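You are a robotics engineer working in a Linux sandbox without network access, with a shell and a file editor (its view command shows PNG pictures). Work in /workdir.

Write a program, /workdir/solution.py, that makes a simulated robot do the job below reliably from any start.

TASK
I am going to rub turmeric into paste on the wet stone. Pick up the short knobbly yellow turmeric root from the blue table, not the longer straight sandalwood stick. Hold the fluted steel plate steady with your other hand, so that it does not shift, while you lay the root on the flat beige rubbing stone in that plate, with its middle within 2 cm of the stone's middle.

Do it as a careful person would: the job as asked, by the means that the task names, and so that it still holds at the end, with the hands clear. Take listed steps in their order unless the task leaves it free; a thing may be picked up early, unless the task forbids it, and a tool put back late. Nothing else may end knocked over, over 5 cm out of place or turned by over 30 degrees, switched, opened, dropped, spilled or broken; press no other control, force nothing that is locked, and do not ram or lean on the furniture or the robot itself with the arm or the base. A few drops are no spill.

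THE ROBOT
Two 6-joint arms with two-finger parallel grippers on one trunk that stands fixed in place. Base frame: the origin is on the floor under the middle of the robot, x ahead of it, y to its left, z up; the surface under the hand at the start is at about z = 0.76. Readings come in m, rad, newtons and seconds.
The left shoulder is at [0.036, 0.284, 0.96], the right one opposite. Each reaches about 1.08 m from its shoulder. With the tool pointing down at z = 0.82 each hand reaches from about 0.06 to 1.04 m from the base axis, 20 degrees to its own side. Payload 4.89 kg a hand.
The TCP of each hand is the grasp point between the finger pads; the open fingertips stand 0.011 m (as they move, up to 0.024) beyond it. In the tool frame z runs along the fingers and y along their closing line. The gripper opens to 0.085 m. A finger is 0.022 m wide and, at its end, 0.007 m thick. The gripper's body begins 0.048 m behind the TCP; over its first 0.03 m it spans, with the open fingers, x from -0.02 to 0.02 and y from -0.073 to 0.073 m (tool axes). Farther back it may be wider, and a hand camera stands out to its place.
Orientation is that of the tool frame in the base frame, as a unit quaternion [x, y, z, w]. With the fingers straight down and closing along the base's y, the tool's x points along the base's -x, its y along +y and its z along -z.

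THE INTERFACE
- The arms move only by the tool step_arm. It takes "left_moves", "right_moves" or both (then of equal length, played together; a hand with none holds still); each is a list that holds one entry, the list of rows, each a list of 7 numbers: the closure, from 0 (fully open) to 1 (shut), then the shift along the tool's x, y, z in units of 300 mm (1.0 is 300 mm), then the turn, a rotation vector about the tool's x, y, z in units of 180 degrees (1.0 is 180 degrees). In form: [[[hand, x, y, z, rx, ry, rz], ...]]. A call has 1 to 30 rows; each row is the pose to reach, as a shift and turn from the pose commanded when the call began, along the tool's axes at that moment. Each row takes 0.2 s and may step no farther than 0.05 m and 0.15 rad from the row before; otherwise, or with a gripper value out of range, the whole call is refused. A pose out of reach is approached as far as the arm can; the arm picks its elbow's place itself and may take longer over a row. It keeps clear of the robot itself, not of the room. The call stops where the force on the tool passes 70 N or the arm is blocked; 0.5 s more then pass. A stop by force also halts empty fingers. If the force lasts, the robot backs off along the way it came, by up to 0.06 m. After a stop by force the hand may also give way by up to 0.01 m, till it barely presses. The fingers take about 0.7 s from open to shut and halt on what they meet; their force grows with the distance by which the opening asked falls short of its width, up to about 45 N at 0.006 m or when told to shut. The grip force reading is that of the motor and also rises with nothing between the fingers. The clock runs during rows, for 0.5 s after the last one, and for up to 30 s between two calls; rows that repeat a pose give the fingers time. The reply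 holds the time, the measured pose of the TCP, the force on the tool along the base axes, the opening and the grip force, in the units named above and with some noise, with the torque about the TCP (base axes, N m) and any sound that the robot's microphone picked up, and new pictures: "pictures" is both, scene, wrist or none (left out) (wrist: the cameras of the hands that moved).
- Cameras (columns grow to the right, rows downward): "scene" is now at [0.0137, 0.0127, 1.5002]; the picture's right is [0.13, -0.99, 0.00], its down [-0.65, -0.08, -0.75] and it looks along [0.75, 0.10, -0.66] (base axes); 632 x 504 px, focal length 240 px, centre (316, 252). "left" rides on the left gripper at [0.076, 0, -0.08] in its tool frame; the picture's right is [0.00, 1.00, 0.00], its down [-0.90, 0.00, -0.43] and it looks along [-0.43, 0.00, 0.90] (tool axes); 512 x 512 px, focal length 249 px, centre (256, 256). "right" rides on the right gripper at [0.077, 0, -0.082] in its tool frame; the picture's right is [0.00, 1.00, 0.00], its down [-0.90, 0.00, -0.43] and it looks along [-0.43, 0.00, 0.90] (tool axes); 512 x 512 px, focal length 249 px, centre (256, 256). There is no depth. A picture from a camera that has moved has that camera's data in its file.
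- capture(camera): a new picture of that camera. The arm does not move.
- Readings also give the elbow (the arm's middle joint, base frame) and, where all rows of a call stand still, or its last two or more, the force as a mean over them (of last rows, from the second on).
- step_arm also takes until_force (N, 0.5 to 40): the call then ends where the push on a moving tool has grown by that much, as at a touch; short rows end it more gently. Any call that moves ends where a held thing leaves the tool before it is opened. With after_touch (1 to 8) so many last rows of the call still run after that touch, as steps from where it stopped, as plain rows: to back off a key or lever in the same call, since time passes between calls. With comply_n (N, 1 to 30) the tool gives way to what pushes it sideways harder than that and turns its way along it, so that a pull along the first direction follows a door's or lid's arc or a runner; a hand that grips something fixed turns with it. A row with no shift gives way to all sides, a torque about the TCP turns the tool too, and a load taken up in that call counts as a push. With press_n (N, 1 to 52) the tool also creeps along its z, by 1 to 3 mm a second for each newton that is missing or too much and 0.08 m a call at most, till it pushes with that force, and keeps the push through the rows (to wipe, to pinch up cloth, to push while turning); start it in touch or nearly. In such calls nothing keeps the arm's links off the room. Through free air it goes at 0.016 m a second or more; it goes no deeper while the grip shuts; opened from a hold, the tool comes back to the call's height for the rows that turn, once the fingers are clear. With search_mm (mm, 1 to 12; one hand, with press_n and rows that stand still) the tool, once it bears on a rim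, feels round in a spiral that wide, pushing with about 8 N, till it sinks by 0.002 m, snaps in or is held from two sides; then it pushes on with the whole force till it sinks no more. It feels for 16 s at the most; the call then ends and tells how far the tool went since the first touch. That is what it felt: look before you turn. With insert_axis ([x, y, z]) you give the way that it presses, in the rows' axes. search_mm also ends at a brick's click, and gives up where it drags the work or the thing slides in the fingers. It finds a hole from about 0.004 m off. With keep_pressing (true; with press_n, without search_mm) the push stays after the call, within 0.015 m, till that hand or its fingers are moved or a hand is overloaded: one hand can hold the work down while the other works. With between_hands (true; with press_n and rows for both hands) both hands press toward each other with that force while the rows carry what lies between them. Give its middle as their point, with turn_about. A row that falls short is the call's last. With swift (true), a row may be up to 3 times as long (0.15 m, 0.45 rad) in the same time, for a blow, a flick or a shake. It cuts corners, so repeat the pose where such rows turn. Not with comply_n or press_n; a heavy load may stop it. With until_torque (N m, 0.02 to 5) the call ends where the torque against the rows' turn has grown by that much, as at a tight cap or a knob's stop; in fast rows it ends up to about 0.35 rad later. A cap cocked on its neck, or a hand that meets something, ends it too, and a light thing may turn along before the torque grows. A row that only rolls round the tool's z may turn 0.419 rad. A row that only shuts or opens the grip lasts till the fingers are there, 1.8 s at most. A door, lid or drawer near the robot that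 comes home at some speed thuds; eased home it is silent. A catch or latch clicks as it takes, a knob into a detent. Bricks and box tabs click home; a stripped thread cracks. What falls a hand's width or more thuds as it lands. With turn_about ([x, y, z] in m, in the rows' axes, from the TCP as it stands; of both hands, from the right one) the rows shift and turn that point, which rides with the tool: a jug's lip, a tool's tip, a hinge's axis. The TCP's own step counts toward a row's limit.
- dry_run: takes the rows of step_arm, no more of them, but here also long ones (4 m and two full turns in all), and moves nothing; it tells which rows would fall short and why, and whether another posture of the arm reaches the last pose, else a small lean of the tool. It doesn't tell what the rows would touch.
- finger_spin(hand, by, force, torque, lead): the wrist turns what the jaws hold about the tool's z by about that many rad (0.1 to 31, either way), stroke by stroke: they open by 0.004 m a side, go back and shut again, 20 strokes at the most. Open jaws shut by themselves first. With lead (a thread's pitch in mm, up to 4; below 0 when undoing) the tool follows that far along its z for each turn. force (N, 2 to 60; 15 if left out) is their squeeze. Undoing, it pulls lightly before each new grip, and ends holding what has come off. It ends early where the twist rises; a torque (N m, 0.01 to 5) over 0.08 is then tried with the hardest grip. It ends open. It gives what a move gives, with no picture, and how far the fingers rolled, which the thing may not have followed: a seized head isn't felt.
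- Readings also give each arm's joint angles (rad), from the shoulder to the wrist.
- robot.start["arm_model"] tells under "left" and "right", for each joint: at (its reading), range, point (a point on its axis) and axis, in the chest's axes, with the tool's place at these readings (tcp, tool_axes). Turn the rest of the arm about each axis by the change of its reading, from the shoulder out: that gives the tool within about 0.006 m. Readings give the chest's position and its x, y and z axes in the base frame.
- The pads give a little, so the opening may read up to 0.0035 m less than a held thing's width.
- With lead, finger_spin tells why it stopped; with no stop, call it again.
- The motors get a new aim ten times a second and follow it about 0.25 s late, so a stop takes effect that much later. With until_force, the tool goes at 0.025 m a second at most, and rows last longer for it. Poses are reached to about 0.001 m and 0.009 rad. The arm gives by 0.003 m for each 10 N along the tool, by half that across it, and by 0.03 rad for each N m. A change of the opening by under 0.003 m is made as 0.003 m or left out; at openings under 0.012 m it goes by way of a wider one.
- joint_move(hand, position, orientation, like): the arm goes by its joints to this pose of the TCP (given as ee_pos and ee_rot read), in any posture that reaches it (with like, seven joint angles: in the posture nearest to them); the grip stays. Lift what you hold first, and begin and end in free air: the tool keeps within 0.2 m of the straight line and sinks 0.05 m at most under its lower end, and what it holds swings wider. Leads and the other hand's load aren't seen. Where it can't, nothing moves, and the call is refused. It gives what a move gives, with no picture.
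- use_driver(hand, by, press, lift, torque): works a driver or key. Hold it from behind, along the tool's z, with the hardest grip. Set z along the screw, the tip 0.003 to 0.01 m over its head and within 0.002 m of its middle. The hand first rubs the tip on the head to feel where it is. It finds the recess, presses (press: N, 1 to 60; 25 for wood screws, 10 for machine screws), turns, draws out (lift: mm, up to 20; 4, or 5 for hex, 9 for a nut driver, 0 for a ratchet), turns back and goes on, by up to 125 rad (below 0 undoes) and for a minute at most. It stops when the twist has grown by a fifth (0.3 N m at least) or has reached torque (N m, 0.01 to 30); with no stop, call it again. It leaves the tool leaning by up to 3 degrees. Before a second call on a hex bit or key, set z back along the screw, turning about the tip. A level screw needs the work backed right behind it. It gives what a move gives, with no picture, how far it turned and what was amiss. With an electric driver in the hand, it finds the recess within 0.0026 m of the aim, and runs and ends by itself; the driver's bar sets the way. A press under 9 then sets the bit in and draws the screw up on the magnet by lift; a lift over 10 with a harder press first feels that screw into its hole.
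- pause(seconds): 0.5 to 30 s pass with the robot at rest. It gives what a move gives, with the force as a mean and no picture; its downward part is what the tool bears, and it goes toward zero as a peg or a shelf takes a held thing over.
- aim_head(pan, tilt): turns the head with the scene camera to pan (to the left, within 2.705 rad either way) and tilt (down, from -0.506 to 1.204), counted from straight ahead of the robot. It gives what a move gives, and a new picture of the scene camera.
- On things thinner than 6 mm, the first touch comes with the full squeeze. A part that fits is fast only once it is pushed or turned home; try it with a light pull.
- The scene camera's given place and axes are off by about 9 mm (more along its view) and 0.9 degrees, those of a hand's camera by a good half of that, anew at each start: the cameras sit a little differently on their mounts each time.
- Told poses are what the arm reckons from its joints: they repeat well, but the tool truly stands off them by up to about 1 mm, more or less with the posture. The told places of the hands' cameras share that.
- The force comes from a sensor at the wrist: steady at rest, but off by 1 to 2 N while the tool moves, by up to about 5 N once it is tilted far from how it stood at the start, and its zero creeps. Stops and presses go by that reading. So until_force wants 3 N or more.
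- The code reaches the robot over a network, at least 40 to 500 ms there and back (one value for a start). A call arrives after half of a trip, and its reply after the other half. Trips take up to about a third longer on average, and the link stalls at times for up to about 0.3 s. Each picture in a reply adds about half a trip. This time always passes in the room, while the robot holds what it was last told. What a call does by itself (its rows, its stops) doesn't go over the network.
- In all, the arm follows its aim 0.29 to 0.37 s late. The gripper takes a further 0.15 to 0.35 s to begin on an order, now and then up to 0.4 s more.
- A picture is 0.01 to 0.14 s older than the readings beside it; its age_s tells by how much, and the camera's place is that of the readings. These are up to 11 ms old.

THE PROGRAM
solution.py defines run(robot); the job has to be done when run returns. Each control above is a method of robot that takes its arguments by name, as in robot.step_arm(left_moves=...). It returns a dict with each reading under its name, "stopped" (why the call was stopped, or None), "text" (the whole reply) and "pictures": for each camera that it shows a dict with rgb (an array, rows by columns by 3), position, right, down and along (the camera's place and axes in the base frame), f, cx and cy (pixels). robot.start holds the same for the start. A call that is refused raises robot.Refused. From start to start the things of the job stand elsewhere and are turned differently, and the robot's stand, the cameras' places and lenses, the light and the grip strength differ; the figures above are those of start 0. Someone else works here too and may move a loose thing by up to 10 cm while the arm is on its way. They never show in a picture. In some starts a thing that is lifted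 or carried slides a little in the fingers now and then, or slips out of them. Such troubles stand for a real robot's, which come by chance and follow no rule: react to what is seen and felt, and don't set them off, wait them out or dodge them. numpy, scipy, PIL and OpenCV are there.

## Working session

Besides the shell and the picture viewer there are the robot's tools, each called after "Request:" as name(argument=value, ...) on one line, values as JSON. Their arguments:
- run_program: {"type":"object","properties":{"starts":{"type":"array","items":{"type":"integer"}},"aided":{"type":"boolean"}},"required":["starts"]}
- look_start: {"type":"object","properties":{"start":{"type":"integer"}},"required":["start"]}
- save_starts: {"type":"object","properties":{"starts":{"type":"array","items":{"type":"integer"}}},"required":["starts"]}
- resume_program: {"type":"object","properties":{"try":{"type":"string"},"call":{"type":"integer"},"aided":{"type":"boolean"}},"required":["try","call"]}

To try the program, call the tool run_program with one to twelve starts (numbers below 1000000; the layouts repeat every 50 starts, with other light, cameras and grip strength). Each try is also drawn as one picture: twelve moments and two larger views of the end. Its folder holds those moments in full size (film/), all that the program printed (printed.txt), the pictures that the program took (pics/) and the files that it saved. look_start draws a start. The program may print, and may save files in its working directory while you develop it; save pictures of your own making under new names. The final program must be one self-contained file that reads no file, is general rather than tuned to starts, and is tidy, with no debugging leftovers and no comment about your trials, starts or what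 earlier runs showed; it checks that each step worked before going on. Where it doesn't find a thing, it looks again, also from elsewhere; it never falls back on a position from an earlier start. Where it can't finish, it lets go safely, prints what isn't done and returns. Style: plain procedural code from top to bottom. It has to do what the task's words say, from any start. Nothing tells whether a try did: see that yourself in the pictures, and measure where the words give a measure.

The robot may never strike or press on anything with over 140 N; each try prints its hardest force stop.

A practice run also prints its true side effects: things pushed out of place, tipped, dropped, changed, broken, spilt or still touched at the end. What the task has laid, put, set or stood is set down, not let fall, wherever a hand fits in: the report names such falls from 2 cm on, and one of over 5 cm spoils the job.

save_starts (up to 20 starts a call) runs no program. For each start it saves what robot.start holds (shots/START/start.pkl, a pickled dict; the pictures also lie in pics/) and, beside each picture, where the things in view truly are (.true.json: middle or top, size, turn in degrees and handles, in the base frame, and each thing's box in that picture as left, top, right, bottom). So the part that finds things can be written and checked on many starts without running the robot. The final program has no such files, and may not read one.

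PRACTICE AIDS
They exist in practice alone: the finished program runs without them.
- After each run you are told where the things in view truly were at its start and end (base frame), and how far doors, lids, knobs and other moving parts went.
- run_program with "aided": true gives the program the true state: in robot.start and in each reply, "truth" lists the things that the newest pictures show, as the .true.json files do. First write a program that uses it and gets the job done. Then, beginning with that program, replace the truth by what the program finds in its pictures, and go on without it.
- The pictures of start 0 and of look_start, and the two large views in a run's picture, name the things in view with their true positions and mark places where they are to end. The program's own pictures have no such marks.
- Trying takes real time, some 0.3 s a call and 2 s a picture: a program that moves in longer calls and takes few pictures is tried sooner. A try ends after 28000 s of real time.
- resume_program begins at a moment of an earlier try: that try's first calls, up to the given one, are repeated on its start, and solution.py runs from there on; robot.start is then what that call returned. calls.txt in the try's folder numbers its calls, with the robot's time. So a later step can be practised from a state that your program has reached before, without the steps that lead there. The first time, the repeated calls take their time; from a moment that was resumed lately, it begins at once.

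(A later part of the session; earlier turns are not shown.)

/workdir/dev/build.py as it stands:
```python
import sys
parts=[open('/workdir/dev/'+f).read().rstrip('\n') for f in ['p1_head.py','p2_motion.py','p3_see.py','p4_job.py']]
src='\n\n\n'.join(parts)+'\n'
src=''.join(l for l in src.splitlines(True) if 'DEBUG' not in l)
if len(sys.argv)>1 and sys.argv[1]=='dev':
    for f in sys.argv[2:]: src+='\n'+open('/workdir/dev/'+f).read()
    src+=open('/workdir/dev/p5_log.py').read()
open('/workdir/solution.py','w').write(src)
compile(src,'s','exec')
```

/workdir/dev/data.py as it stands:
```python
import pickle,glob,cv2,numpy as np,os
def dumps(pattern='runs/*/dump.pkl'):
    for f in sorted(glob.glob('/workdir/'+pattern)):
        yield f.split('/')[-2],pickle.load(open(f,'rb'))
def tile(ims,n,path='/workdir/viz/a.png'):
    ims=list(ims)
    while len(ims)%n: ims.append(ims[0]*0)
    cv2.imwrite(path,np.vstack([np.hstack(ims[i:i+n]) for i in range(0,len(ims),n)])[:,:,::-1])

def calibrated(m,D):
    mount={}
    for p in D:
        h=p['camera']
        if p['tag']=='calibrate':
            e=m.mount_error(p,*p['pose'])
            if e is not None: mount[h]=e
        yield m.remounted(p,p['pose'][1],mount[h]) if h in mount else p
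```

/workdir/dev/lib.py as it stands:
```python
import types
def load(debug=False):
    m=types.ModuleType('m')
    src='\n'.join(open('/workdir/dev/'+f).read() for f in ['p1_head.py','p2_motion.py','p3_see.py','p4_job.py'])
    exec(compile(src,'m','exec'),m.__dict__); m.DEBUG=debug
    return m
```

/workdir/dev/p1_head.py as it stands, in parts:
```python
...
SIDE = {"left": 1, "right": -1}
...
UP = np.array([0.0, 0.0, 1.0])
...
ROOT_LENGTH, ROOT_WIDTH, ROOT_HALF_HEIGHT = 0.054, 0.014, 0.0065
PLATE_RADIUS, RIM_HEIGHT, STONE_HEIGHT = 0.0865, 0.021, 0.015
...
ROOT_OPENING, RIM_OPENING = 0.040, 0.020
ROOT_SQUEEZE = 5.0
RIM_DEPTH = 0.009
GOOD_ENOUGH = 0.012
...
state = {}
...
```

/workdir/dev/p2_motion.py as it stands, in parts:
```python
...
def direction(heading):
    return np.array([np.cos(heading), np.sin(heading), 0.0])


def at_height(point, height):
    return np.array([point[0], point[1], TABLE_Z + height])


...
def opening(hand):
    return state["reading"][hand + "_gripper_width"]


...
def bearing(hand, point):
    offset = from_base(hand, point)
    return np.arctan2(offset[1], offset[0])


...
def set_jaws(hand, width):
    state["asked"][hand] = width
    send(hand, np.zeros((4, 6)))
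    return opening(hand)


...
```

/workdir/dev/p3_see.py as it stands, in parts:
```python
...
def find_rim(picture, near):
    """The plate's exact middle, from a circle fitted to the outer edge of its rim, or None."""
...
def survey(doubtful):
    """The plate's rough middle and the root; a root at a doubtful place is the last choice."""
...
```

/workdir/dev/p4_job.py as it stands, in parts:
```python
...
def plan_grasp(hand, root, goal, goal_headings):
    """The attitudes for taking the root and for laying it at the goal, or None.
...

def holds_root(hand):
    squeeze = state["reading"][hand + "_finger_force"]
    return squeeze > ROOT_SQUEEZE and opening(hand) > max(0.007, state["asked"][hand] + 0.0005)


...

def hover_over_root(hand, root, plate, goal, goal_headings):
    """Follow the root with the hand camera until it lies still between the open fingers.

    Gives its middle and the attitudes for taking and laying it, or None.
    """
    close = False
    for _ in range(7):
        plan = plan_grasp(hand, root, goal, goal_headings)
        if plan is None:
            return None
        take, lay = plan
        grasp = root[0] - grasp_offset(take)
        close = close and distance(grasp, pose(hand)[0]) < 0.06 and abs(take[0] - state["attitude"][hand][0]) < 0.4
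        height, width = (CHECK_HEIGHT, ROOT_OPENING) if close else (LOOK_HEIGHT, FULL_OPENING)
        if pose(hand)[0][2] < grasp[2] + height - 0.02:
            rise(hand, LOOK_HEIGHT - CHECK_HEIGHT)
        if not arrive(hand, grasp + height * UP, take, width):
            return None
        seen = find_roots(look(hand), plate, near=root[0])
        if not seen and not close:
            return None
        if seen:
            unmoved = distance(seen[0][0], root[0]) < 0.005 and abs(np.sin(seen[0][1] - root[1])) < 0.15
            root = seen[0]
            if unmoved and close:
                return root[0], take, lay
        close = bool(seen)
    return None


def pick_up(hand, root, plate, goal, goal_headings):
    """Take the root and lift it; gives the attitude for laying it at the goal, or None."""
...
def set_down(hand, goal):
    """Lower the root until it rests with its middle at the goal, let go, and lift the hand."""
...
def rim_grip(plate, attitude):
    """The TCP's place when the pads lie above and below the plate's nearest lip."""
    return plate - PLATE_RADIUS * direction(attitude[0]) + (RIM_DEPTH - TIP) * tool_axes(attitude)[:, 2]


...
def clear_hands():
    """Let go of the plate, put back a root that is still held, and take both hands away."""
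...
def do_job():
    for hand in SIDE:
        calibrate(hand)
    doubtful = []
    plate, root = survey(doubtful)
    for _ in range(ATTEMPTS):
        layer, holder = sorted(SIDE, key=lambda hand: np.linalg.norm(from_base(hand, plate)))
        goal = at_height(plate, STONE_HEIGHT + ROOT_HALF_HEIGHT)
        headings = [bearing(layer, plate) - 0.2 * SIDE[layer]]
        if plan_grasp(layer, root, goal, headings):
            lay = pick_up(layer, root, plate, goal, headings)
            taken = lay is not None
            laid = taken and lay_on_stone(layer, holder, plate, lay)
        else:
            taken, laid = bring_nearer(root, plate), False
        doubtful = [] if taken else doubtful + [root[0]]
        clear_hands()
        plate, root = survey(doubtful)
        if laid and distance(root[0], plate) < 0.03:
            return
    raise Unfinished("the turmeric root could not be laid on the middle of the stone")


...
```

```bash
cd /workdir; cut -c1-230 runs/013_start117/log.txt | sed -n 10,75p; for s in 115 118 153; do echo $s; grep -E "pick_up|hover|grip" runs/013_start$s/log.txt | cut -c1-130; done; python dev/ev2.py 'runs/013*/dump.pkl'
```

```text
       find_roots -> [(([0.6902, 0.1   , 0.7665]), 1.5381534623554898)]
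       survey -> (([ 0.96 , -0.115,  0.781]), (([0.6902, 0.1   , 0.7665]), 1.5381534623554898))
8 14.9 right hover_over_root<pick_up<w [0.6222, -0.2166, 0.9282] F [-0.3, -1.1, 0.0] w 0.0851 0.1 
9 19.3 right hover_over_root<pick_up<w [0.6888, 0.097, 0.878] F [-0.3, -1.1, 0.3] w 0.0851 0.1 
10   look right root0.09 ('turmer', [0.659, 0.098, 0.767], -90.0, 0) ('fluted', [0.925, -0.101, 0.771], -90.0, 0)
       find_roots -> [(([0.6599, 0.097 , 0.7665]), 1.5745330530106554)]
11 21.6 right hover_over_root<pick_up<w [0.6601, 0.0948, 0.8182] F [-0.6, -0.6, -0.1] w 0.0399 0.1 
12   look right root0.03 ('turmer', [0.659, 0.098, 0.767], -90.0, 0) ('fluted', [0.925, -0.101, 0.771], -90.0, 0)
       find_roots -> [(([0.6598, 0.097 , 0.7665]), 1.5710173153391902)]
13 23.9 right pick_up<w [0.6591, 0.0948, 0.7931] F [-0.3, -0.9, 0.9] w 0.0399 0.2 
14 26.3 right feel_down<pick_up<w [0.6593, 0.0949, 0.7857] F [-0.2, -0.3, 1.0] w 0.0399 0.3 stopped in row 9 (right hand): the force on the tool changed by as much as was asked; the commanded pose now l
15 27.4 right rise<pick_up<w [0.6595, 0.0947, 0.7886] F [0.8, -0.9, 0.2] w 0.0399 0.0 
16 29.5 right set_jaws<grip_root<pick_up [0.6594, 0.0948, 0.7886] F [0.8, -1.0, 0.0] w 0.0182 0.0 
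17 31.1 right set_jaws<grip_root<pick_up [0.6594, 0.0948, 0.7886] F [0.6, -0.9, 0.2] w 0.0145 0.6 
18 33.2 right set_jaws<grip_root<pick_up [0.6594, 0.0948, 0.7886] F [0.7, -0.7, 0.1] w 0.0135 6.3 
19 34.7 right rise<pick_up<w [0.6594, 0.0947, 0.8269] F [-0.1, -0.7, -0.6] w 0.0135 6.5 
       pick_up -> (0.5267421934706824, 0.4363323129985824, 3.141592653589793)
20 38.4 right carry<lay_on_stone<w [0.7778, -0.2216, 0.8266] F [-1.1, -0.1, 0.2] w 0.0135 6.6 
21 43.7 left hold_plate<w<lay_on_stone [0.8447, -0.046, 0.9067] F [-1.0, 0.6, 1.8] w 0.0201 0.1 
22   look left plate_far ('turmer', [0.78, -0.219, 0.804], -150.0, 6) ('fluted', [0.925, -0.101, 0.771], -90.0, 0)
       find_rim -> [ 0.9229 -0.1033  0.781 ]
23 46.7 left hold_plate<w<lay_on_stone [0.8208, -0.0428, 0.8123] F [-0.8, 0.2, 2.0] w 0.0201 0.0 
24   look left plate_near ('turmer', [0.78, -0.219, 0.804], -150.0, 6) ('fluted', [0.925, -0.101, 0.771], -90.0, 0)
       find_rim -> [ 0.9213 -0.101   0.781 ]
25 49.5 left hold_plate<w<lay_on_stone [0.8383, -0.0535, 0.7925] F [-1.4, -0.3, 2.2] w 0.0201 0.0 
26 51.6 left set_jaws<hold_plate<w [0.8382, -0.0535, 0.7925] F [-1.4, -0.3, 2.3] w 0.0109 0.1 
27 53.7 left set_jaws<hold_plate<w [0.8384, -0.0534, 0.7925] F [-0.7, 0.6, 2.5] w 0.0063 21.6 
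       hold_plate -> [ 0.9229 -0.1033  0.781 ]
28 56.0 right carry<locate_stone<lay_on_stone [0.8216, -0.1629, 0.8256] F [-0.7, -1.1, 0.4] w 0.0132 5.1 
29   look right stone ('turmer', [0.823, -0.161, 0.802], -147.0, 20) ('fluted', [0.925, -0.102, 0.771], -90.0, 0)
       find_stone -> [ 0.9246 -0.108   0.775 ]
30 59.2 right carry<lay_on_stone<w [0.923, -0.1095, 0.8269] F [-0.5, -1.1, 0.8] w 0.0132 5.1 
31   look right held ('turmer', [0.925, -0.107, 0.803], -148.0, 19) ('fluted', [0.925, -0.102, 0.771], -90.0, 0)
       find_held_root -> [ 0.9266 -0.1082  0.805 ]
32 61.2 right set_down<lay_on_stone<w [0.921, -0.1092, 0.81] F [-0.9, -0.9, 0.5] w 0.0132 5.0 
33 63.3 right set_jaws<set_down<lay_on_stone [0.921, -0.1092, 0.8099] F [-1.0, -1.1, 0.3] w 0.0403 0.1 
34 64.7 right rise<set_down<lay_on_stone [0.9211, -0.109, 0.8502] F [-0.4, -0.8, 0.4] w 0.0403 0.0 
       lay_on_stone -> False
35 66.8 left set_jaws<release_plate<clear_hands [0.8386, -0.0535, 0.7922] F [-1.1, 0.3, 1.8] w 0.0201 0.1 
36 68.7 left release_plate<clear_hands [0.8139, -0.0391, 0.8198] F [-0.9, -0.2, 2.0] w 0.0201 0.1 
37 70.3 left park<clear_hands [0.8136, -0.0393, 0.8803] F [-1.3, 0.0, 1.8] w 0.0201 0.0 
38 74.6 left park<clear_hands [0.5489, 0.5495, 0.9813] F [0.0, 1.1, 0.1] w 0.0851 0.0 
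39 75.9 right park<clear_hands [0.9207, -0.1089, 0.8801] F [-0.3, -0.8, 0.0] w 0.0403 0.1 
40 80.3 right park<clear_hands [0.5519, -0.5517, 0.9801] F [-0.5, 0.0, -0.2] w 0.0851 0.1 
41   look scene survey ('turmer', [0.925, -0.111, 0.782], -148.0, 0) ('fluted', [0.926, -0.102, 0.771], -91.0, 0)
       find_roots -> [(([ 0.9674, -0.1202,  0.7815]), -2.7817792358027393)]
       survey -> (([ 0.96 , -0.115,  0.781]), (([ 0.9674, -0.1202,  0.7815]), -2.7817792358027393))
42 86.1 right hover_over_root<pick_up<w [0.965, -0.1209, 0.8938] F [-0.1, -1.0, 0.8] w 0.0851 0.0 
43   look right root0.09 ('turmer', [0.925, -0.111, 0.782], -148.0, 0) ('fluted', [0.926, -0.102, 0.771], -91.0, 0)
       find_roots -> [(([ 0.9258, -0.1122,  0.7815]), -2.5971101089654116)]
44 88.4 right hover_over_root<pick_up<w [0.9245, -0.114, 0.8333] F [-0.2, -1.5, 0.0] w 0.0399 0.0 
45   look right root0.03 ('turmer', [0.925, -0.111, 0.782], -148.0, 0) ('fluted', [0.926, -0.102, 0.771], -91.0, 0)
       find_roots -> [(([ 0.9259, -0.1119,  0.7815]), -2.5931567754646787)]
46 90.7 right pick_up<w [0.9238, -0.1129, 0.8084] F [-1.1, -1.4, 1.2] w 0.0399 0.0 
47 93.2 right feel_down<pick_up<w [0.9236, -0.1129, 0.801] F [-0.6, -1.3, 1.0] w 0.0399 0.2 stopped in row 9 (right hand): the force on the tool changed by as much as was asked; the commanded pose now l
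48 94.3 right rise<pick_up<w [0.9236, -0.1132, 0.804] F [-0.4, -1.3, 0.4] w 0.0399 0.1 
49 96.4 right set_jaws<grip_root<pick_up [0.9236, -0.1131, 0.8042] F [-0.3, -1.1, 0.2] w 0.0182 0.1 
50 98.0 right set_jaws<grip_root<pick_up [0.9236, -0.1131, 0.8042] F [-0.7, -1.3, 0.6] w 0.0145 0.7 
51 100.1 right set_jaws<grip_root<pick_up [0.9237, -0.1131, 0.8042] F [-0.6, -1.1, 0.2] w 0.0135 7.0 
52 101.4 right rise<pick_up<w [0.9235, -0.113, 0.8265] F [-1.0, -1.1, 0.4] w 0.0135 6.3 
       pick_up -> (0.5267421934706824, 0.4363323129985824, 3.141592653589793)
53 103.8 right carry<lay_on_stone<w [0.7763, -0.2216, 0.8271] F [-1.1, -0.4, 0.5] w 0.0135 6.2 
54 109.0 left hold_plate<w<lay_on_stone [0.8455, -0.0459, 0.9057] F [-1.7, 0.4, 1.5] w 0.0201 0.1 
55   look left plate_far ('turmer', [0.778, -0.22, 0.805], -150.0, 0) ('fluted', [0.926, -0.102, 0.771], -91.0, 0)
       find_rim -> [ 0.9232 -0.104   0.781 ]
56 112.0 left hold_plate<w<lay_on_stone [0.8204, -0.0433, 0.8128] F [-1.0, -0.1, 2.5] w 0.0201 0.1 
115
8 15.4 right hover_over_root<pick_up<w [0.6151, -0.1368, 0.9282] F [0.3, -1.1, 1.0] w 0.0853 0.0 
9 19.9 right hover_over_root<pick_up<w [0.6768, 0.2555, 0.8785] F [0.6, -0.1, 1.0] w 0.0853 0.1 
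11 22.4 right hover_over_root<pick_up<w [0.6811, 0.2453, 0.8182] F [0.0, -0.3, 1.1] w 0.04 0.2 
13 24.8 right pick_up<w [0.6808, 0.2454, 0.7932] F [0.3, -0.8, 1.1] w 0.04 0.0 
14 27.2 right feel_down<pick_up<w [0.6808, 0.2453, 0.785] F [0.5, -1.0, 2.7] w 0.04 0.5 stopped in row 8 (right hand): the force o
15 28.3 right rise<pick_up<w [0.6809, 0.2452, 0.788] F [0.5, -0.5, 1.1] w 0.04 0.1 
16 30.7 right set_jaws<grip_root<pick_up [0.6809, 0.2452, 0.7881] F [0.5, -0.5, 1.1] w 0.0181 0.1 
17 32.4 right set_jaws<grip_root<pick_up [0.6809, 0.2452, 0.7881] F [0.5, -0.6, 1.0] w 0.0148 0.1 
18 34.1 right set_jaws<grip_root<pick_up [0.6809, 0.2452, 0.7881] F [0.1, -0.3, 0.8] w 0.014 5.6 
19 35.6 right rise<pick_up<w [0.6811, 0.2454, 0.8261] F [0.9, -0.6, 1.5] w 0.014 4.9 
20 37.6 right set_jaws<grip_root<pick_up [0.681, 0.2454, 0.826] F [0.9, -0.4, 1.7] w 0.0136 12.4 
       pick_up -> (0.5594039824088279, 0.4363323129985824, 3.141592653589793)
118
8 15.6 right hover_over_root<pick_up<w [0.6146, -0.1988, 0.9278] F [-0.2, 0.3, 0.1] w 0.0853 0.0 
9 20.1 right hover_over_root<pick_up<w [0.6772, 0.1332, 0.8801] F [-0.2, -0.4, -0.1] w 0.0853 0.0 
11 22.5 right hover_over_root<pick_up<w [0.6932, 0.143, 0.8184] F [-0.4, -0.2, 0.5] w 0.0403 0.0 
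13 24.9 right pick_up<w [0.6921, 0.1441, 0.793] F [0.3, 0.0, 0.1] w 0.0403 0.1 
14 27.5 right feel_down<pick_up<w [0.6923, 0.1439, 0.7851] F [-0.2, -0.4, 1.1] w 0.0409 0.7 stopped in row 9 (right hand): the for
15 28.6 right rise<pick_up<w [0.6924, 0.1438, 0.7885] F [0.1, -0.5, -0.2] w 0.0403 0.0 
16 31.0 right set_jaws<grip_root<pick_up [0.6924, 0.1439, 0.7885] F [-0.1, 0.0, -0.2] w 0.0177 0.1 
17 32.7 right set_jaws<grip_root<pick_up [0.6925, 0.1439, 0.7885] F [-0.1, -0.2, -0.4] w 0.0145 0.1 
18 34.4 right set_jaws<grip_root<pick_up [0.6925, 0.1438, 0.7885] F [-0.2, -0.1, -0.8] w 0.0139 4.1 
19 36.5 right set_jaws<grip_root<pick_up [0.6925, 0.1439, 0.7885] F [0.0, -0.3, -0.4] w 0.0136 12.5 
20 38.0 right rise<pick_up<w [0.6925, 0.1438, 0.8263] F [0.3, 0.0, -0.5] w 0.0136 12.8 
       pick_up -> (0.46625204915092566, 0.4363323129985824, 3.141592653589793)
153
8 15.3 right hover_over_root<pick_up<w [0.6349, -0.3026, 0.9281] F [-1.1, 0.0, 0.1] w 0.0851 0.0 
9 20.0 right hover_over_root<pick_up<w [0.7141, -0.0668, 0.8791] F [-0.8, -0.8, -1.2] w 0.0851 0.0 
11 22.4 right hover_over_root<pick_up<w [0.7351, -0.0628, 0.8179] F [-0.3, -0.5, -0.9] w 0.0397 0.0 
13 24.8 right pick_up<w [0.7343, -0.0619, 0.7931] F [-0.3, -0.3, -1.3] w 0.0397 0.0 
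14 27.4 right feel_down<pick_up<w [0.7347, -0.0621, 0.7851] F [-0.3, -0.3, -0.8] w 0.0397 0.1 stopped in row 9 (right hand): the f
15 28.5 right rise<pick_up<w [0.7347, -0.0622, 0.7879] F [-0.5, -0.4, -1.6] w 0.0397 0.1 
16 30.9 right set_jaws<grip_root<pick_up [0.7347, -0.0621, 0.7879] F [-0.4, -0.5, -1.7] w 0.0176 0.0 
17 32.7 right set_jaws<grip_root<pick_up [0.7347, -0.0621, 0.7879] F [-0.6, -0.3, -1.8] w 0.0147 0.0 
18 34.5 right set_jaws<grip_root<pick_up [0.7347, -0.0621, 0.7879] F [-0.4, -0.1, -1.7] w 0.0141 5.2 
19 36.0 right rise<pick_up<w [0.7347, -0.0621, 0.8258] F [0.4, -0.6, -1.6] w 0.0141 4.5 
20 38.1 right set_jaws<grip_root<pick_up [0.7346, -0.062, 0.8257] F [0.6, -0.6, -1.8] w 0.0134 12.5 
       pick_up -> (0.5419498269777104, 0.4363323129985824, 3.141592653589793)
survey plate 21 / 21 mean [-1.4 -2.2] sd [26.5 11.1] max [45. 19.] 013_start110 MISS []
survey root 21 / 21 mean [ 2.1 -0.6] sd [24.8  9.8] max [42.4 18.2] 013_start117 MISS []
root0.09 root 11 / 11 mean [-0.4 -0.3] sd [1.  0.6] max [1.8 1.2] 013_start154 MISS []
root0.09 angle 11 / 11 mean [-0.2] sd [0.3] max [0.8] 013_start117 MISS []
root0.03 root 11 / 11 mean [-0.4 -0.2] sd [1.  0.6] max [1.8 1. ] 013_start154 MISS []
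root0.03 angle 11 / 11 mean [-0.2] sd [0.2] max [0.6] 013_start117 MISS []
plate_far 11 / 11 mean [-0.7 -1.5] sd [1.6 1.4] max [2.8 4. ] 013_start153 MISS []
plate_near 11 / 11 mean [-1.8  0.4] sd [1.9 1.9] max [4.2 3.5] 013_start110 MISS []
stone stone 11 / 11 mean [5.5 2.3] sd [1.1 1.2] max [7.2 3.5] 013_start117 MISS []
held 11 / 11 mean [-0.1  0.3] sd [0.9 1.2] max [1.6 2.3] 013_start152 MISS []
laid root 10 / 10 mean [-0.1  0.1] sd [0.9 1.1] max [1.5 1.9] 013_start115 MISS []
laid angle 10 / 10 mean [-0.6] sd [0.4] max [1.1] 013_start110 MISS []
laid stone 10 / 10 mean [5.5 2.6] sd [1.  1.3] max [6.9 4.2] 013_start117 MISS []
```

```bash
cd /workdir; cat > dev/ev8.py <<'E'
import sys;sys.path.insert(0,'dev')
from data import *
import lib
np.set_printoptions(precision=1,suppress=True,legacy='1.25',linewidth=200)
m=lib.load();A=[]
for n,D in dumps(sys.argv[1]):
    D=list(calibrated(m,D))
    f=[p for p in D if p['tag']=='plate_far'];nr=[p for p in D if p['tag']=='plate_near'];s=[p for p in D if p['tag']=='stone']
    if not(f and s): continue
    f,nr,s=f[0],nr[0],s[0]
    P=m.at_height(f['truth']['fluted steel plate']['centre'],m.RIM_HEIGHT);P2=m.at_height(s['truth']['fluted steel plate']['centre'],m.RIM_HEIGHT)
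    a=f['pose'][1][:,2]; d=m.direction(np.arctan2(a[1],a[0])); c=np.cross(m.UP,d)
    e=m.find_rim(f,P);e2=m.find_rim(nr,P)
    A.append(np.array([(P2-P)@d,(P2-P)@c,(e-P)@d,(e2-P)@d,(e2-e)@d])*1000);print(n,A[-1])
A=np.array(A);print(A.mean(0),A.std(0));np.set_printoptions(precision=2);print(np.corrcoef(A.T)[0])
E
python dev/ev8.py 'runs/01[23]*/dump.pkl'
```

```text
012_start100 [ 0.   0.  -1.3 -4.6 -3.3]
012_start105 [ 1.8 -1.3  4.1  6.1  2. ]
012_start108 [ 1.4 -0.3 -0.3 -2.9 -2.6]
012_start109 [ 1.4 -0.4  1.8  0.5 -1.3]
012_start112 [ 0.   0.  -1.2 -3.5 -2.3]
012_start119 [-0.8 -0.5 -1.7 -3.4 -1.7]
013_start110 [ 0.   0.  -3.3 -5.3 -2. ]
013_start113 [ 1.4 -0.3  0.2 -1.9 -2.1]
013_start114 [ 1.4 -0.4 -0.5 -2.9 -2.4]
013_start115 [ 0.   0.  -0.  -2.2 -2.2]
013_start117 [ 0.5 -0.9 -0.7 -3.3 -2.5]
013_start118 [ 0.   0.  -0.3 -2.6 -2.4]
013_start151 [ 1.4 -0.3 -0.4 -3.4 -2.9]
013_start152 [ 1.4 -0.4  2.4  1.2 -1.2]
013_start153 [ 3.6 -0.2  3.5  3.5 -0. ]
013_start154 [ 0.9  0.5  2.5  1.2 -1.3]
[ 0.9 -0.3  0.3 -1.5 -1.8] [1.  0.4 2.  3.  1.2]
[ 1.   -0.23  0.73  0.69  0.52]
```

```bash
cd /workdir; python - <<'E'
s=open('dev/p1_head.py').read()
s=s.replace("ROOT_SQUEEZE = 5.0","ROOT_SQUEEZE = 7.0").replace("RIM_DEPTH = 0.009","RIM_DEPTH, GRIP_RADIUS = 0.009, 0.088")
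open('dev/p1_head.py','w').write(s)
s=open('dev/p4_job.py').read()
a=s.index('def holds_root(');b=s.index('def hover_over_root(')
s=s[:a]+'''def squeeze(hand):
    return state["reading"][hand + "_finger_force"]


def holds_root(hand):
    return squeeze(hand) > 2.0 and opening(hand) > max(0.007, state["asked"][hand] + 0.0005)


def grip_root(hand):
    """Close in small steps, as a hard grip would crush the root; tells whether it is held."""
    while squeeze(hand) < ROOT_SQUEEZE and state["asked"][hand] > 0.008:
        set_jaws(hand, min(0.0175, state["asked"][hand] - 0.0031))
    return holds_root(hand)


'''+s[b:]
s=s.replace("return plate - PLATE_RADIUS * direction(attitude[0])","return plate - GRIP_RADIUS * direction(attitude[0])")
s=s.replace("        if plan_grasp(layer, root, goal, headings):","        if DEBUG_SWAP: layer, holder = holder, layer; headings = [bearing(layer, plate) - 0.2 * SIDE[layer]]\n        if plan_grasp(layer, root, goal, headings):") if False else s
open('dev/p4_job.py','w').write(s)
E
cat > dev/inject.py <<'E'

# ---------------------------------------------------------------- fault injection (development)
import os, re, json
CASES = json.load(open("/workdir/dev/cases.json")) if os.path.exists("/workdir/dev/cases.json") else {}
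print(os.getcwd(), os.path.exists("/workdir/dev/cases.json"), [k for k in os.environ if "START" in k.upper()])
E
python dev/build.py dev inject.py; python - <<'E'
import pickle
for s in range(20):
    st=pickle.load(open(f'/workdir/shots/{s}/start.pkl','rb')); s2=pickle.load(open(f'/workdir/shots/{s+50}/start.pkl','rb')); print(s,st['left_ee_pos'],s2['left_ee_pos'])
E
cat runs/012_start100/printed.txt; ls runs/012_start100; grep -h "^1 " runs/01[23]*/log.txt | head -3
```

```text
0 [0.5672, 0.1954, 1.0493] [0.5521, 0.2744, 0.9847]
1 [0.5471, 0.2296, 0.9931] [0.6634, 0.1701, 1.0181]
2 [0.6625, 0.2131, 0.9869] [0.6438, 0.2174, 0.982]
3 [0.6825, 0.2416, 1.0337] [0.5389, 0.1525, 1.0328]
4 [0.5399, 0.1509, 1.0578] [0.6639, 0.0989, 0.9778]
5 [0.5952, 0.2784, 1.0404] [0.6429, 0.2318, 1.0517]
6 [0.6041, 0.2339, 0.9575] [0.53, 0.1835, 1.0046]
7 [0.672, 0.2073, 1.0457] [0.5377, 0.1595, 1.0313]
8 [0.5692, 0.2426, 0.9623] [0.578, 0.2595, 1.0286]
9 [0.6527, 0.1849, 1.0387] [0.5793, 0.1337, 1.0027]
10 [0.719, 0.255, 0.9737] [0.7, 0.3863, 1.0062]
11 [0.5142, 0.2237, 0.9947] [0.652, 0.3168, 1.0534]
12 [0.5271, 0.1882, 1.0621] [0.5491, 0.1137, 0.957]
13 [0.5328, 0.1743, 1.0464] [0.6285, 0.2343, 1.0062]
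14 [0.5326, 0.1737, 0.9929] [0.6389, 0.3022, 1.0193]
15 [0.5156, 0.2194, 1.0648] [0.5912, 0.2877, 0.9706]
16 [0.5172, 0.216, 1.0511] [0.5663, 0.3297, 0.9759]
17 [0.5832, 0.2003, 1.0516] [0.6486, 0.185, 0.97]
18 [0.5416, 0.1443, 1.0545] [0.6629, 0.2784, 0.9902]
19 [0.5466, 0.1241, 0.9973] [0.5512, 0.1006, 1.0161]
The root lies 2 mm from the stone's middle.
Done: the turmeric root lies on the stone.
calls 43 time 86.3
calls.txt
dump.pkl
film
film.png
log.txt
pics
printed.txt
solution.py
1 1.8 left calibrate<<module> [0.5999, 0.3009, 0.9001] F [-0.1, -0.2, 0.0] w 0.0853 0.0 
1 1.7 left calibrate<<module> [0.6002, 0.3004, 0.9001] F [0.1, -0.3, 0.1] w 0.0852 0.0 
1 1.6 left calibrate<<module> [0.5997, 0.2997, 0.9] F [0.7, 0.2, 0.2] w 0.0853 0.0 
```

```bash
cd /workdir; cat > dev/mkinject.py <<'E'
import pickle,sys
CASES=eval(sys.argv[1])
K={tuple(pickle.load(open(f'/workdir/shots/{s}/start.pkl','rb'))['left_ee_pos']):v for s,v in CASES.items()}
open('/workdir/dev/inject.py','w').write('''
# ---------------------------------------------------------------- fault injection (development)
CASES = %r
def case():
    p = np.array(state["robot"].start["left_ee_pos"])
    return next((v for k, v in CASES.items() if np.abs(p - k).max() < 0.0006), {})
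_calibrate, _carry, _overviews, _rim_grip, _from_base, _find_roots = calibrate, carry, overviews, rim_grip, from_base, find_roots
ONCE = set()
def calibrate(hand):
    _calibrate(hand)
    if hand == "right" and "put" in case():
        x, y, yaw = case()["put"]; yaw = np.radians(yaw)
        plate, root = survey([]); spot = at_height((x, y), ROOT_HALF_HEIGHT)
        hs = [(yaw + f + np.pi) %% (2 * np.pi) - np.pi for f in (0, np.pi)]
        for h in SIDE:
            if plan_grasp(h, root, spot, hs):
                lay = pick_up(h, root, plate, spot, hs)
                print("put", h, lay is not None and _carry(h, spot, lay) and set_down(h, spot)); break
        else: print("cannot put")
        clear_hands()
def carry(hand, point, attitude):
    import sys
    if "drop" in case() and "drop" not in ONCE and state["at_rim"] and sys._getframe(1).f_code.co_name == "lay_on_stone":
        ONCE.add("drop"); f = direction(attitude[0]); a, b, turn = case()["drop"]
        _carry(hand, point + a * f + b * np.cross(UP, f), (attitude[0] + np.radians(turn), *attitude[1:]))
        asked = state["asked"][hand]; set_jaws(hand, 0.022); set_jaws(hand, asked)
    return _carry(hand, point, attitude)
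def overviews():
    for i, p in enumerate(_overviews()):
        yield {**p, "rgb": p["rgb"] * 0} if i < case().get("blind", 0) else p
def rim_grip(plate, attitude):
    return _rim_grip(plate + case().get("rim", 0) * direction(attitude[0]), attitude)
def from_base(hand, point):
    import sys
    if case().get("swap") and sys._getframe(2).f_code.co_name == "do_job" and sys._getframe(1).f_code.co_name == "<lambda>":
        return np.array([hand == "right", 0, 0], float)
    return _from_base(hand, point)
def find_roots(picture, plate, near=None):
    if "decoy" in case() and "decoy" not in ONCE and near is None:
        ONCE.add("decoy"); return [(at_height(plate + [0.065, 0.366, 0], ROOT_HALF_HEIGHT), 0.17)]
    return _find_roots(picture, plate, near)
''' % K)
E
python dev/mkinject.py "{1:{'put':(0.72,0.38,0)},2:{'put':(0.70,0.30,135)},3:{'drop':(-0.065,0,0)},6:{'swap':1},7:{'blind':3},9:{'decoy':1}}"; python dev/build.py dev inject.py
```

```text
(no output)
```

Request:
run_program(starts=[1,2,3,6,7,9], aided=true)

```text
start 1: the program ran to its end; ended at 164 s after 89 calls; force stops 0; side effects: none; picture: runs/014_start1/film.png
truly, at the start (base frame, m): turmeric root middle [0.806, 0.112, 0.767], turned -90.0 degrees; fluted steel plate middle [0.975, -0.151, 0.771], turned -90.0 degrees; rubbing stone top [0.968, -0.159, 0.775], turned -90.0 degrees; small steel bowl middle [0.945, -0.405, 0.775], turned -90.0 degrees; rubbing stone middle [0.975, -0.158, 0.769], turned -90.0 degrees; face-pack spatula middle [0.945, -0.486, 0.764], turned 7.0 degrees; right table drawer middle [0.777, -0.465, 0.645], slid to 0.0 (shut 0.0, open 0.3); teaspoon middle [0.955, -0.535, 0.767], turned -4.0 degrees; almond middle [0.9, 0.211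, 0.764], turned 30.0 degrees; left table drawer middle [0.777, 0.165, 0.645], slid to 0.0 (shut 0.0, open 0.3); almond middle [0.895, 0.064, 0.764], turned -50.0 degrees
truly, at the end (base frame, m): fluted steel plate middle [0.974, -0.151, 0.771], turned -90.0 degrees; rubbing stone top [0.967, -0.158, 0.775], turned -90.0 degrees; right table drawer middle [0.777, -0.465, 0.645], slid to 0.0 (shut 0.0, open 0.3); face-pack spatula middle [0.945, -0.486, 0.764], turned 7.0 degrees
truly, parts that move: right table drawer slides from 0 (shut) to 300 (open) mm: 0 at the start, 0 to 0 on the way, 0 at the end; left table drawer slides from 0 (shut) to 300 (open) mm: 0 at the start, 0 to 0 on the way, 0 at the end; dial turns from 0 (shut) to 355 (open) degrees: 0 at the start, 0 to 0 on the way, 0 at the end
put left True
The root lies 1 mm from the stone's middle.
Done: the turmeric root lies on the stone.
calls 89 time 163.8

start 2: the program ran to its end; ended at 213 s after 102 calls; force stops 0; side effects: none; picture: runs/014_start2/film.png
truly, at the start (base frame, m): turmeric root middle [0.678, 0.022, 0.767], turned -90.0 degrees; fluted steel plate middle [0.925, -0.101, 0.771], turned -90.0 degrees; rubbing stone top [0.918, -0.109, 0.775], turned -90.0 degrees; almond middle [0.85, 0.261, 0.764], turned 30.0 degrees; almond middle [0.845, 0.114, 0.764], turned -50.0 degrees; almond middle [0.88, 0.178, 0.768], turned 105.0 degrees; wide steel bowl middle [0.895, 0.175, 0.776], turned -90.0 degrees; almond middle [0.898, 0.191, 0.768], turned 80.0 degrees; almond middle [0.895, 0.161, 0.768], turned -70.0 degrees; almond middle [0.915, 0.174, 0.768], turned -85.0 degrees; left table drawer middle [0.727, 0.215, 0.645], slid to 0.0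 (shut 0.0, open 0.3); nutmeg middle [0.92, 0.32, 0.769], turned -70.0 degrees; sandalwood stick middle [0.99, 0.265, 0.768], turned 10.0 degrees; hand mirror middle [0.89, 0.5, 0.766], turned -82.0 degrees
truly, at the end (base frame, m): fluted steel plate middle [0.925, -0.101, 0.771], turned -90.0 degrees; rubbing stone top [0.917, -0.109, 0.775], turned -90.0 degrees; right table drawer middle [0.727, -0.415, 0.645], slid to 0.0 (shut 0.0, open 0.3); hand mirror middle [0.89, 0.5, 0.766], turned -82.0 degrees; face-pack spatula middle [0.895, -0.436, 0.764], turned 7.0 degrees; lid middle [0.95, -0.57, 0.8], turned -90.0 degrees; teaspoon middle [0.905, -0.485, 0.767], turned -4.0 degrees; small steel bowl middle [0.895, -0.355, 0.775], turned -90.0 degrees
truly, parts that move: left table drawer slides from 0 (shut) to 300 (open) mm: 0 at the start, 0 to 0 on the way, 0 at the end; right table drawer slides from 0 (shut) to 300 (open) mm: 0 at the start, 0 to 0 on the way, 0 at the end; dial turns from 0 (shut) to 355 (open) degrees: 0 at the start, 0 to 0 on the way, 0 at the end
put left True
The root lies 2 mm from the stone's middle.
Done: the turmeric root lies on the stone.
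calls 102 time 213.1

start 3: the program ran to its end; ended at 137 s after 78 calls; force stops 0; side effects: none; picture: runs/014_start3/film.png
truly, at the start (base frame, m): turmeric root middle [0.735, -0.06, 0.767], turned -90.0 degrees; fluted steel plate middle [0.975, -0.101, 0.771], turned -90.0 degrees; rubbing stone top [0.968, -0.109, 0.775], turned -90.0 degrees; almond middle [0.9, 0.261, 0.764], turned 30.0 degrees; almond middle [0.895, 0.114, 0.764], turned -50.0 degrees; almond middle [0.93, 0.178, 0.768], turned 105.0 degrees; wide steel bowl middle [0.945, 0.175, 0.776], turned -90.0 degrees; almond middle [0.948, 0.191, 0.768], turned 80.0 degrees; almond middle [0.945, 0.161, 0.768], turned -70.0 degrees; almond middle [0.965, 0.174, 0.768], turned -85.0 degrees; nutmeg middle [0.97, 0.32, 0.769], turned -70.0 degrees; left table drawer middle [0.777, 0.215, 0.645], slid to 0.0 (shut 0.0, open 0.3); hand mirror middle [0.94, 0.5, 0.766], turned -82.0 degrees; sandalwood stick middle [1.04, 0.265, 0.768], turned 10.0 degrees
truly, at the end (base frame, m): fluted steel plate middle [0.974, -0.103, 0.771], turned -92.0 degrees; rubbing stone top [0.967, -0.111, 0.775], turned -91.0 degrees; right table drawer middle [0.777, -0.415, 0.645], slid to 0.0 (shut 0.0, open 0.3)
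truly, parts that move: left table drawer slides from 0 (shut) to 300 (open) mm: 0 at the start, 0 to 0 on the way, 0 at the end; right table drawer slides from 0 (shut) to 300 (open) mm: 0 at the start, 0 to 0 on the way, 0 at the end; dial turns from 0 (shut) to 355 (open) degrees: 0 at the start, 0 to 0 on the way, 0 at the end
The root lies 1 mm from the stone's middle.
Done: the turmeric root lies on the stone.
calls 78 time 137.1

start 6: the program ran to its end; ended at 91 s after 44 calls; force stops 0; side effects: none; picture: runs/014_start6/film.png
truly, at the start (base frame, m): turmeric root middle [0.789, 0.268, 0.767], turned -90.0 degrees; fluted steel plate middle [0.975, -0.151, 0.771], turned -90.0 degrees; rubbing stone top [0.968, -0.159, 0.775], turned -90.0 degrees; small steel bowl middle [0.945, -0.405, 0.775], turned -90.0 degrees; almond middle [0.9, 0.211, 0.764], turned 30.0 degrees; face-pack spatula middle [0.945, -0.486, 0.764], turned 7.0 degrees; right table drawer middle [0.777, -0.465, 0.645], slid to 0.0 (shut 0.0, open 0.3); left table drawer middle [0.777, 0.165, 0.645], slid to 0.0 (shut 0.0, open 0.3); almond middle [0.895, 0.064, 0.764], turned -50.0 degrees; rubbing stone middle [0.975, -0.158, 0.769], turned -90.0 degrees; wide steel bowl middle [0.945, 0.125, 0.776], turned -90.0 degrees; almond middle [0.948, 0.141, 0.768], turned 80.0 degrees; teaspoon middle [0.955, -0.535, 0.767], turned -4.0 degrees; almond middle [0.945, 0.111, 0.768], turned -70.0 degrees; nutmeg middle [0.97, 0.27, 0.769], turned -70.0 degrees; almond middle [0.965, 0.124, 0.768], turned -85.0 degrees
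truly, at the end (base frame, m): turmeric root middle [0.971, -0.152, 0.782], turned -44.0 degrees; fluted steel plate middle [0.976, -0.15, 0.771], turned -90.0 degrees; rubbing stone top [0.969, -0.158, 0.775], turned -90.0 degrees; right table drawer middle [0.777, -0.465, 0.645], slid to 0.0 (shut 0.0, open 0.3); face-pack spatula middle [0.945, -0.486, 0.764], turned 7.0 degrees
truly, parts that move: right table drawer slides from 0 (shut) to 300 (open) mm: 0 at the start, 0 to 0 on the way, 0 at the end; left table drawer slides from 0 (shut) to 300 (open) mm: 0 at the start, 0 to 0 on the way, 0 at the end; dial turns from 0 (shut) to 355 (open) degrees: 0 at the start, 0 to 0 on the way, 0 at the end
The root lies 4 mm from the stone's middle.
Done: the turmeric root lies on the stone.
calls 44 time 91.0

start 7: the program ran to its end; ended at 111 s after 57 calls; force stops 0; side effects: none; picture: runs/014_start7/film.png
truly, at the start (base frame, m): turmeric root middle [0.728, -0.025, 0.767], turned -90.0 degrees; fluted steel plate middle [1.025, -0.051, 0.771], turned -90.0 degrees; rubbing stone top [1.018, -0.059, 0.775], turned -90.0 degrees; right table drawer middle [0.827, -0.365, 0.645], slid to 0.0 (shut 0.0, open 0.3); almond middle [0.945, 0.164, 0.764], turned -50.0 degrees; almond middle [0.95, 0.311, 0.764], turned 30.0 degrees; small steel bowl middle [0.995, -0.305, 0.775], turned -90.0 degrees; face-pack spatula middle [0.995, -0.386, 0.764], turned 7.0 degrees; almond middle [0.98, 0.228, 0.768], turned 105.0 degrees; wide steel bowl middle [0.995, 0.225, 0.776], turned -90.0 degrees; almond middle [0.995, 0.211, 0.768], turned -70.0 degrees; almond middle [0.998, 0.241, 0.768], turned 80.0 degrees; left table drawer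 middle [0.827, 0.265, 0.645], slid to 0.0 (shut 0.0, open 0.3); almond middle [1.015, 0.224, 0.768], turned -85.0 degrees
truly, at the end (base frame, m): turmeric root middle [1.024, -0.058, 0.782], turned -147.0 degrees; fluted steel plate middle [1.026, -0.052, 0.771], turned -91.0 degrees; rubbing stone top [1.018, -0.06, 0.775], turned -91.0 degrees
truly, parts that move: right table drawer slides from 0 (shut) to 300 (open) mm: 0 at the start, 0 to 0 on the way, 0 at the end; left table drawer slides from 0 (shut) to 300 (open) mm: 0 at the start, 0 to 0 on the way, 0 at the end; dial turns from 0 (shut) to 355 (open) degrees: 0 at the start, 0 to 0 on the way, 0 at the end
The root lies 1 mm from the stone's middle.
Done: the turmeric root lies on the stone.
calls 57 time 110.6

start 9: the program ran to its end; ended at 98 s after 50 calls; force stops 0; side effects: none; picture: runs/014_start9/film.png
truly, at the start (base frame, m): turmeric root middle [0.745, -0.006, 0.767], turned -90.0 degrees; fluted steel plate middle [0.975, -0.101, 0.771], turned -90.0 degrees; rubbing stone top [0.968, -0.109, 0.775], turned -90.0 degrees; small steel bowl middle [0.945, -0.355, 0.775], turned -90.0 degrees; face-pack spatula middle [0.945, -0.436, 0.764], turned 7.0 degrees; right table drawer middle [0.777, -0.415, 0.645], slid to 0.0 (shut 0.0, open 0.3); rubbing stone middle [0.975, -0.108, 0.769], turned -90.0 degrees; almond middle [0.895, 0.114, 0.764], turned -50.0 degrees; almond middle [0.9, 0.261, 0.764], turned 30.0 degrees; teaspoon middle [0.955, -0.485, 0.767], turned -4.0 degrees; almond middle [0.93, 0.178, 0.768], turned 105.0 degrees; wide steel bowl middle [0.945, 0.175, 0.776], turned -90.0 degrees; almond middle [0.945, 0.161, 0.768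], turned -70.0 degrees; almond middle [0.948, 0.191, 0.768], turned 80.0 degrees; left table drawer middle [0.777, 0.215, 0.645], slid to 0.0 (shut 0.0, open 0.3); almond middle [0.965, 0.174, 0.768], turned -85.0 degrees
truly, at the end (base frame, m): turmeric root middle [0.973, -0.107, 0.782], turned -148.0 degrees; fluted steel plate middle [0.975, -0.102, 0.771], turned -90.0 degrees; rubbing stone top [0.968, -0.109, 0.775], turned -90.0 degrees; right table drawer middle [0.777, -0.415, 0.645], slid to 0.0 (shut 0.0, open 0.3)
truly, parts that move: right table drawer slides from 0 (shut) to 300 (open) mm: 0 at the start, 0 to 0 on the way, 0 at the end; left table drawer slides from 0 (shut) to 300 (open) mm: 0 at the start, 0 to 0 on the way, 0 at the end; kitchen scale tare button slides from 0 (shut) to 2 (open) mm: -0 at the start, -0 to -0 on the way, -0 at the end; dial turns from 0 (shut) to 355 (open) degrees: 0 at the start, 0 to 0 on the way, 0 at the end
The root lies 1 mm from the stone's middle.
Done: the turmeric root lies on the stone.
calls 50 time 97.6
```

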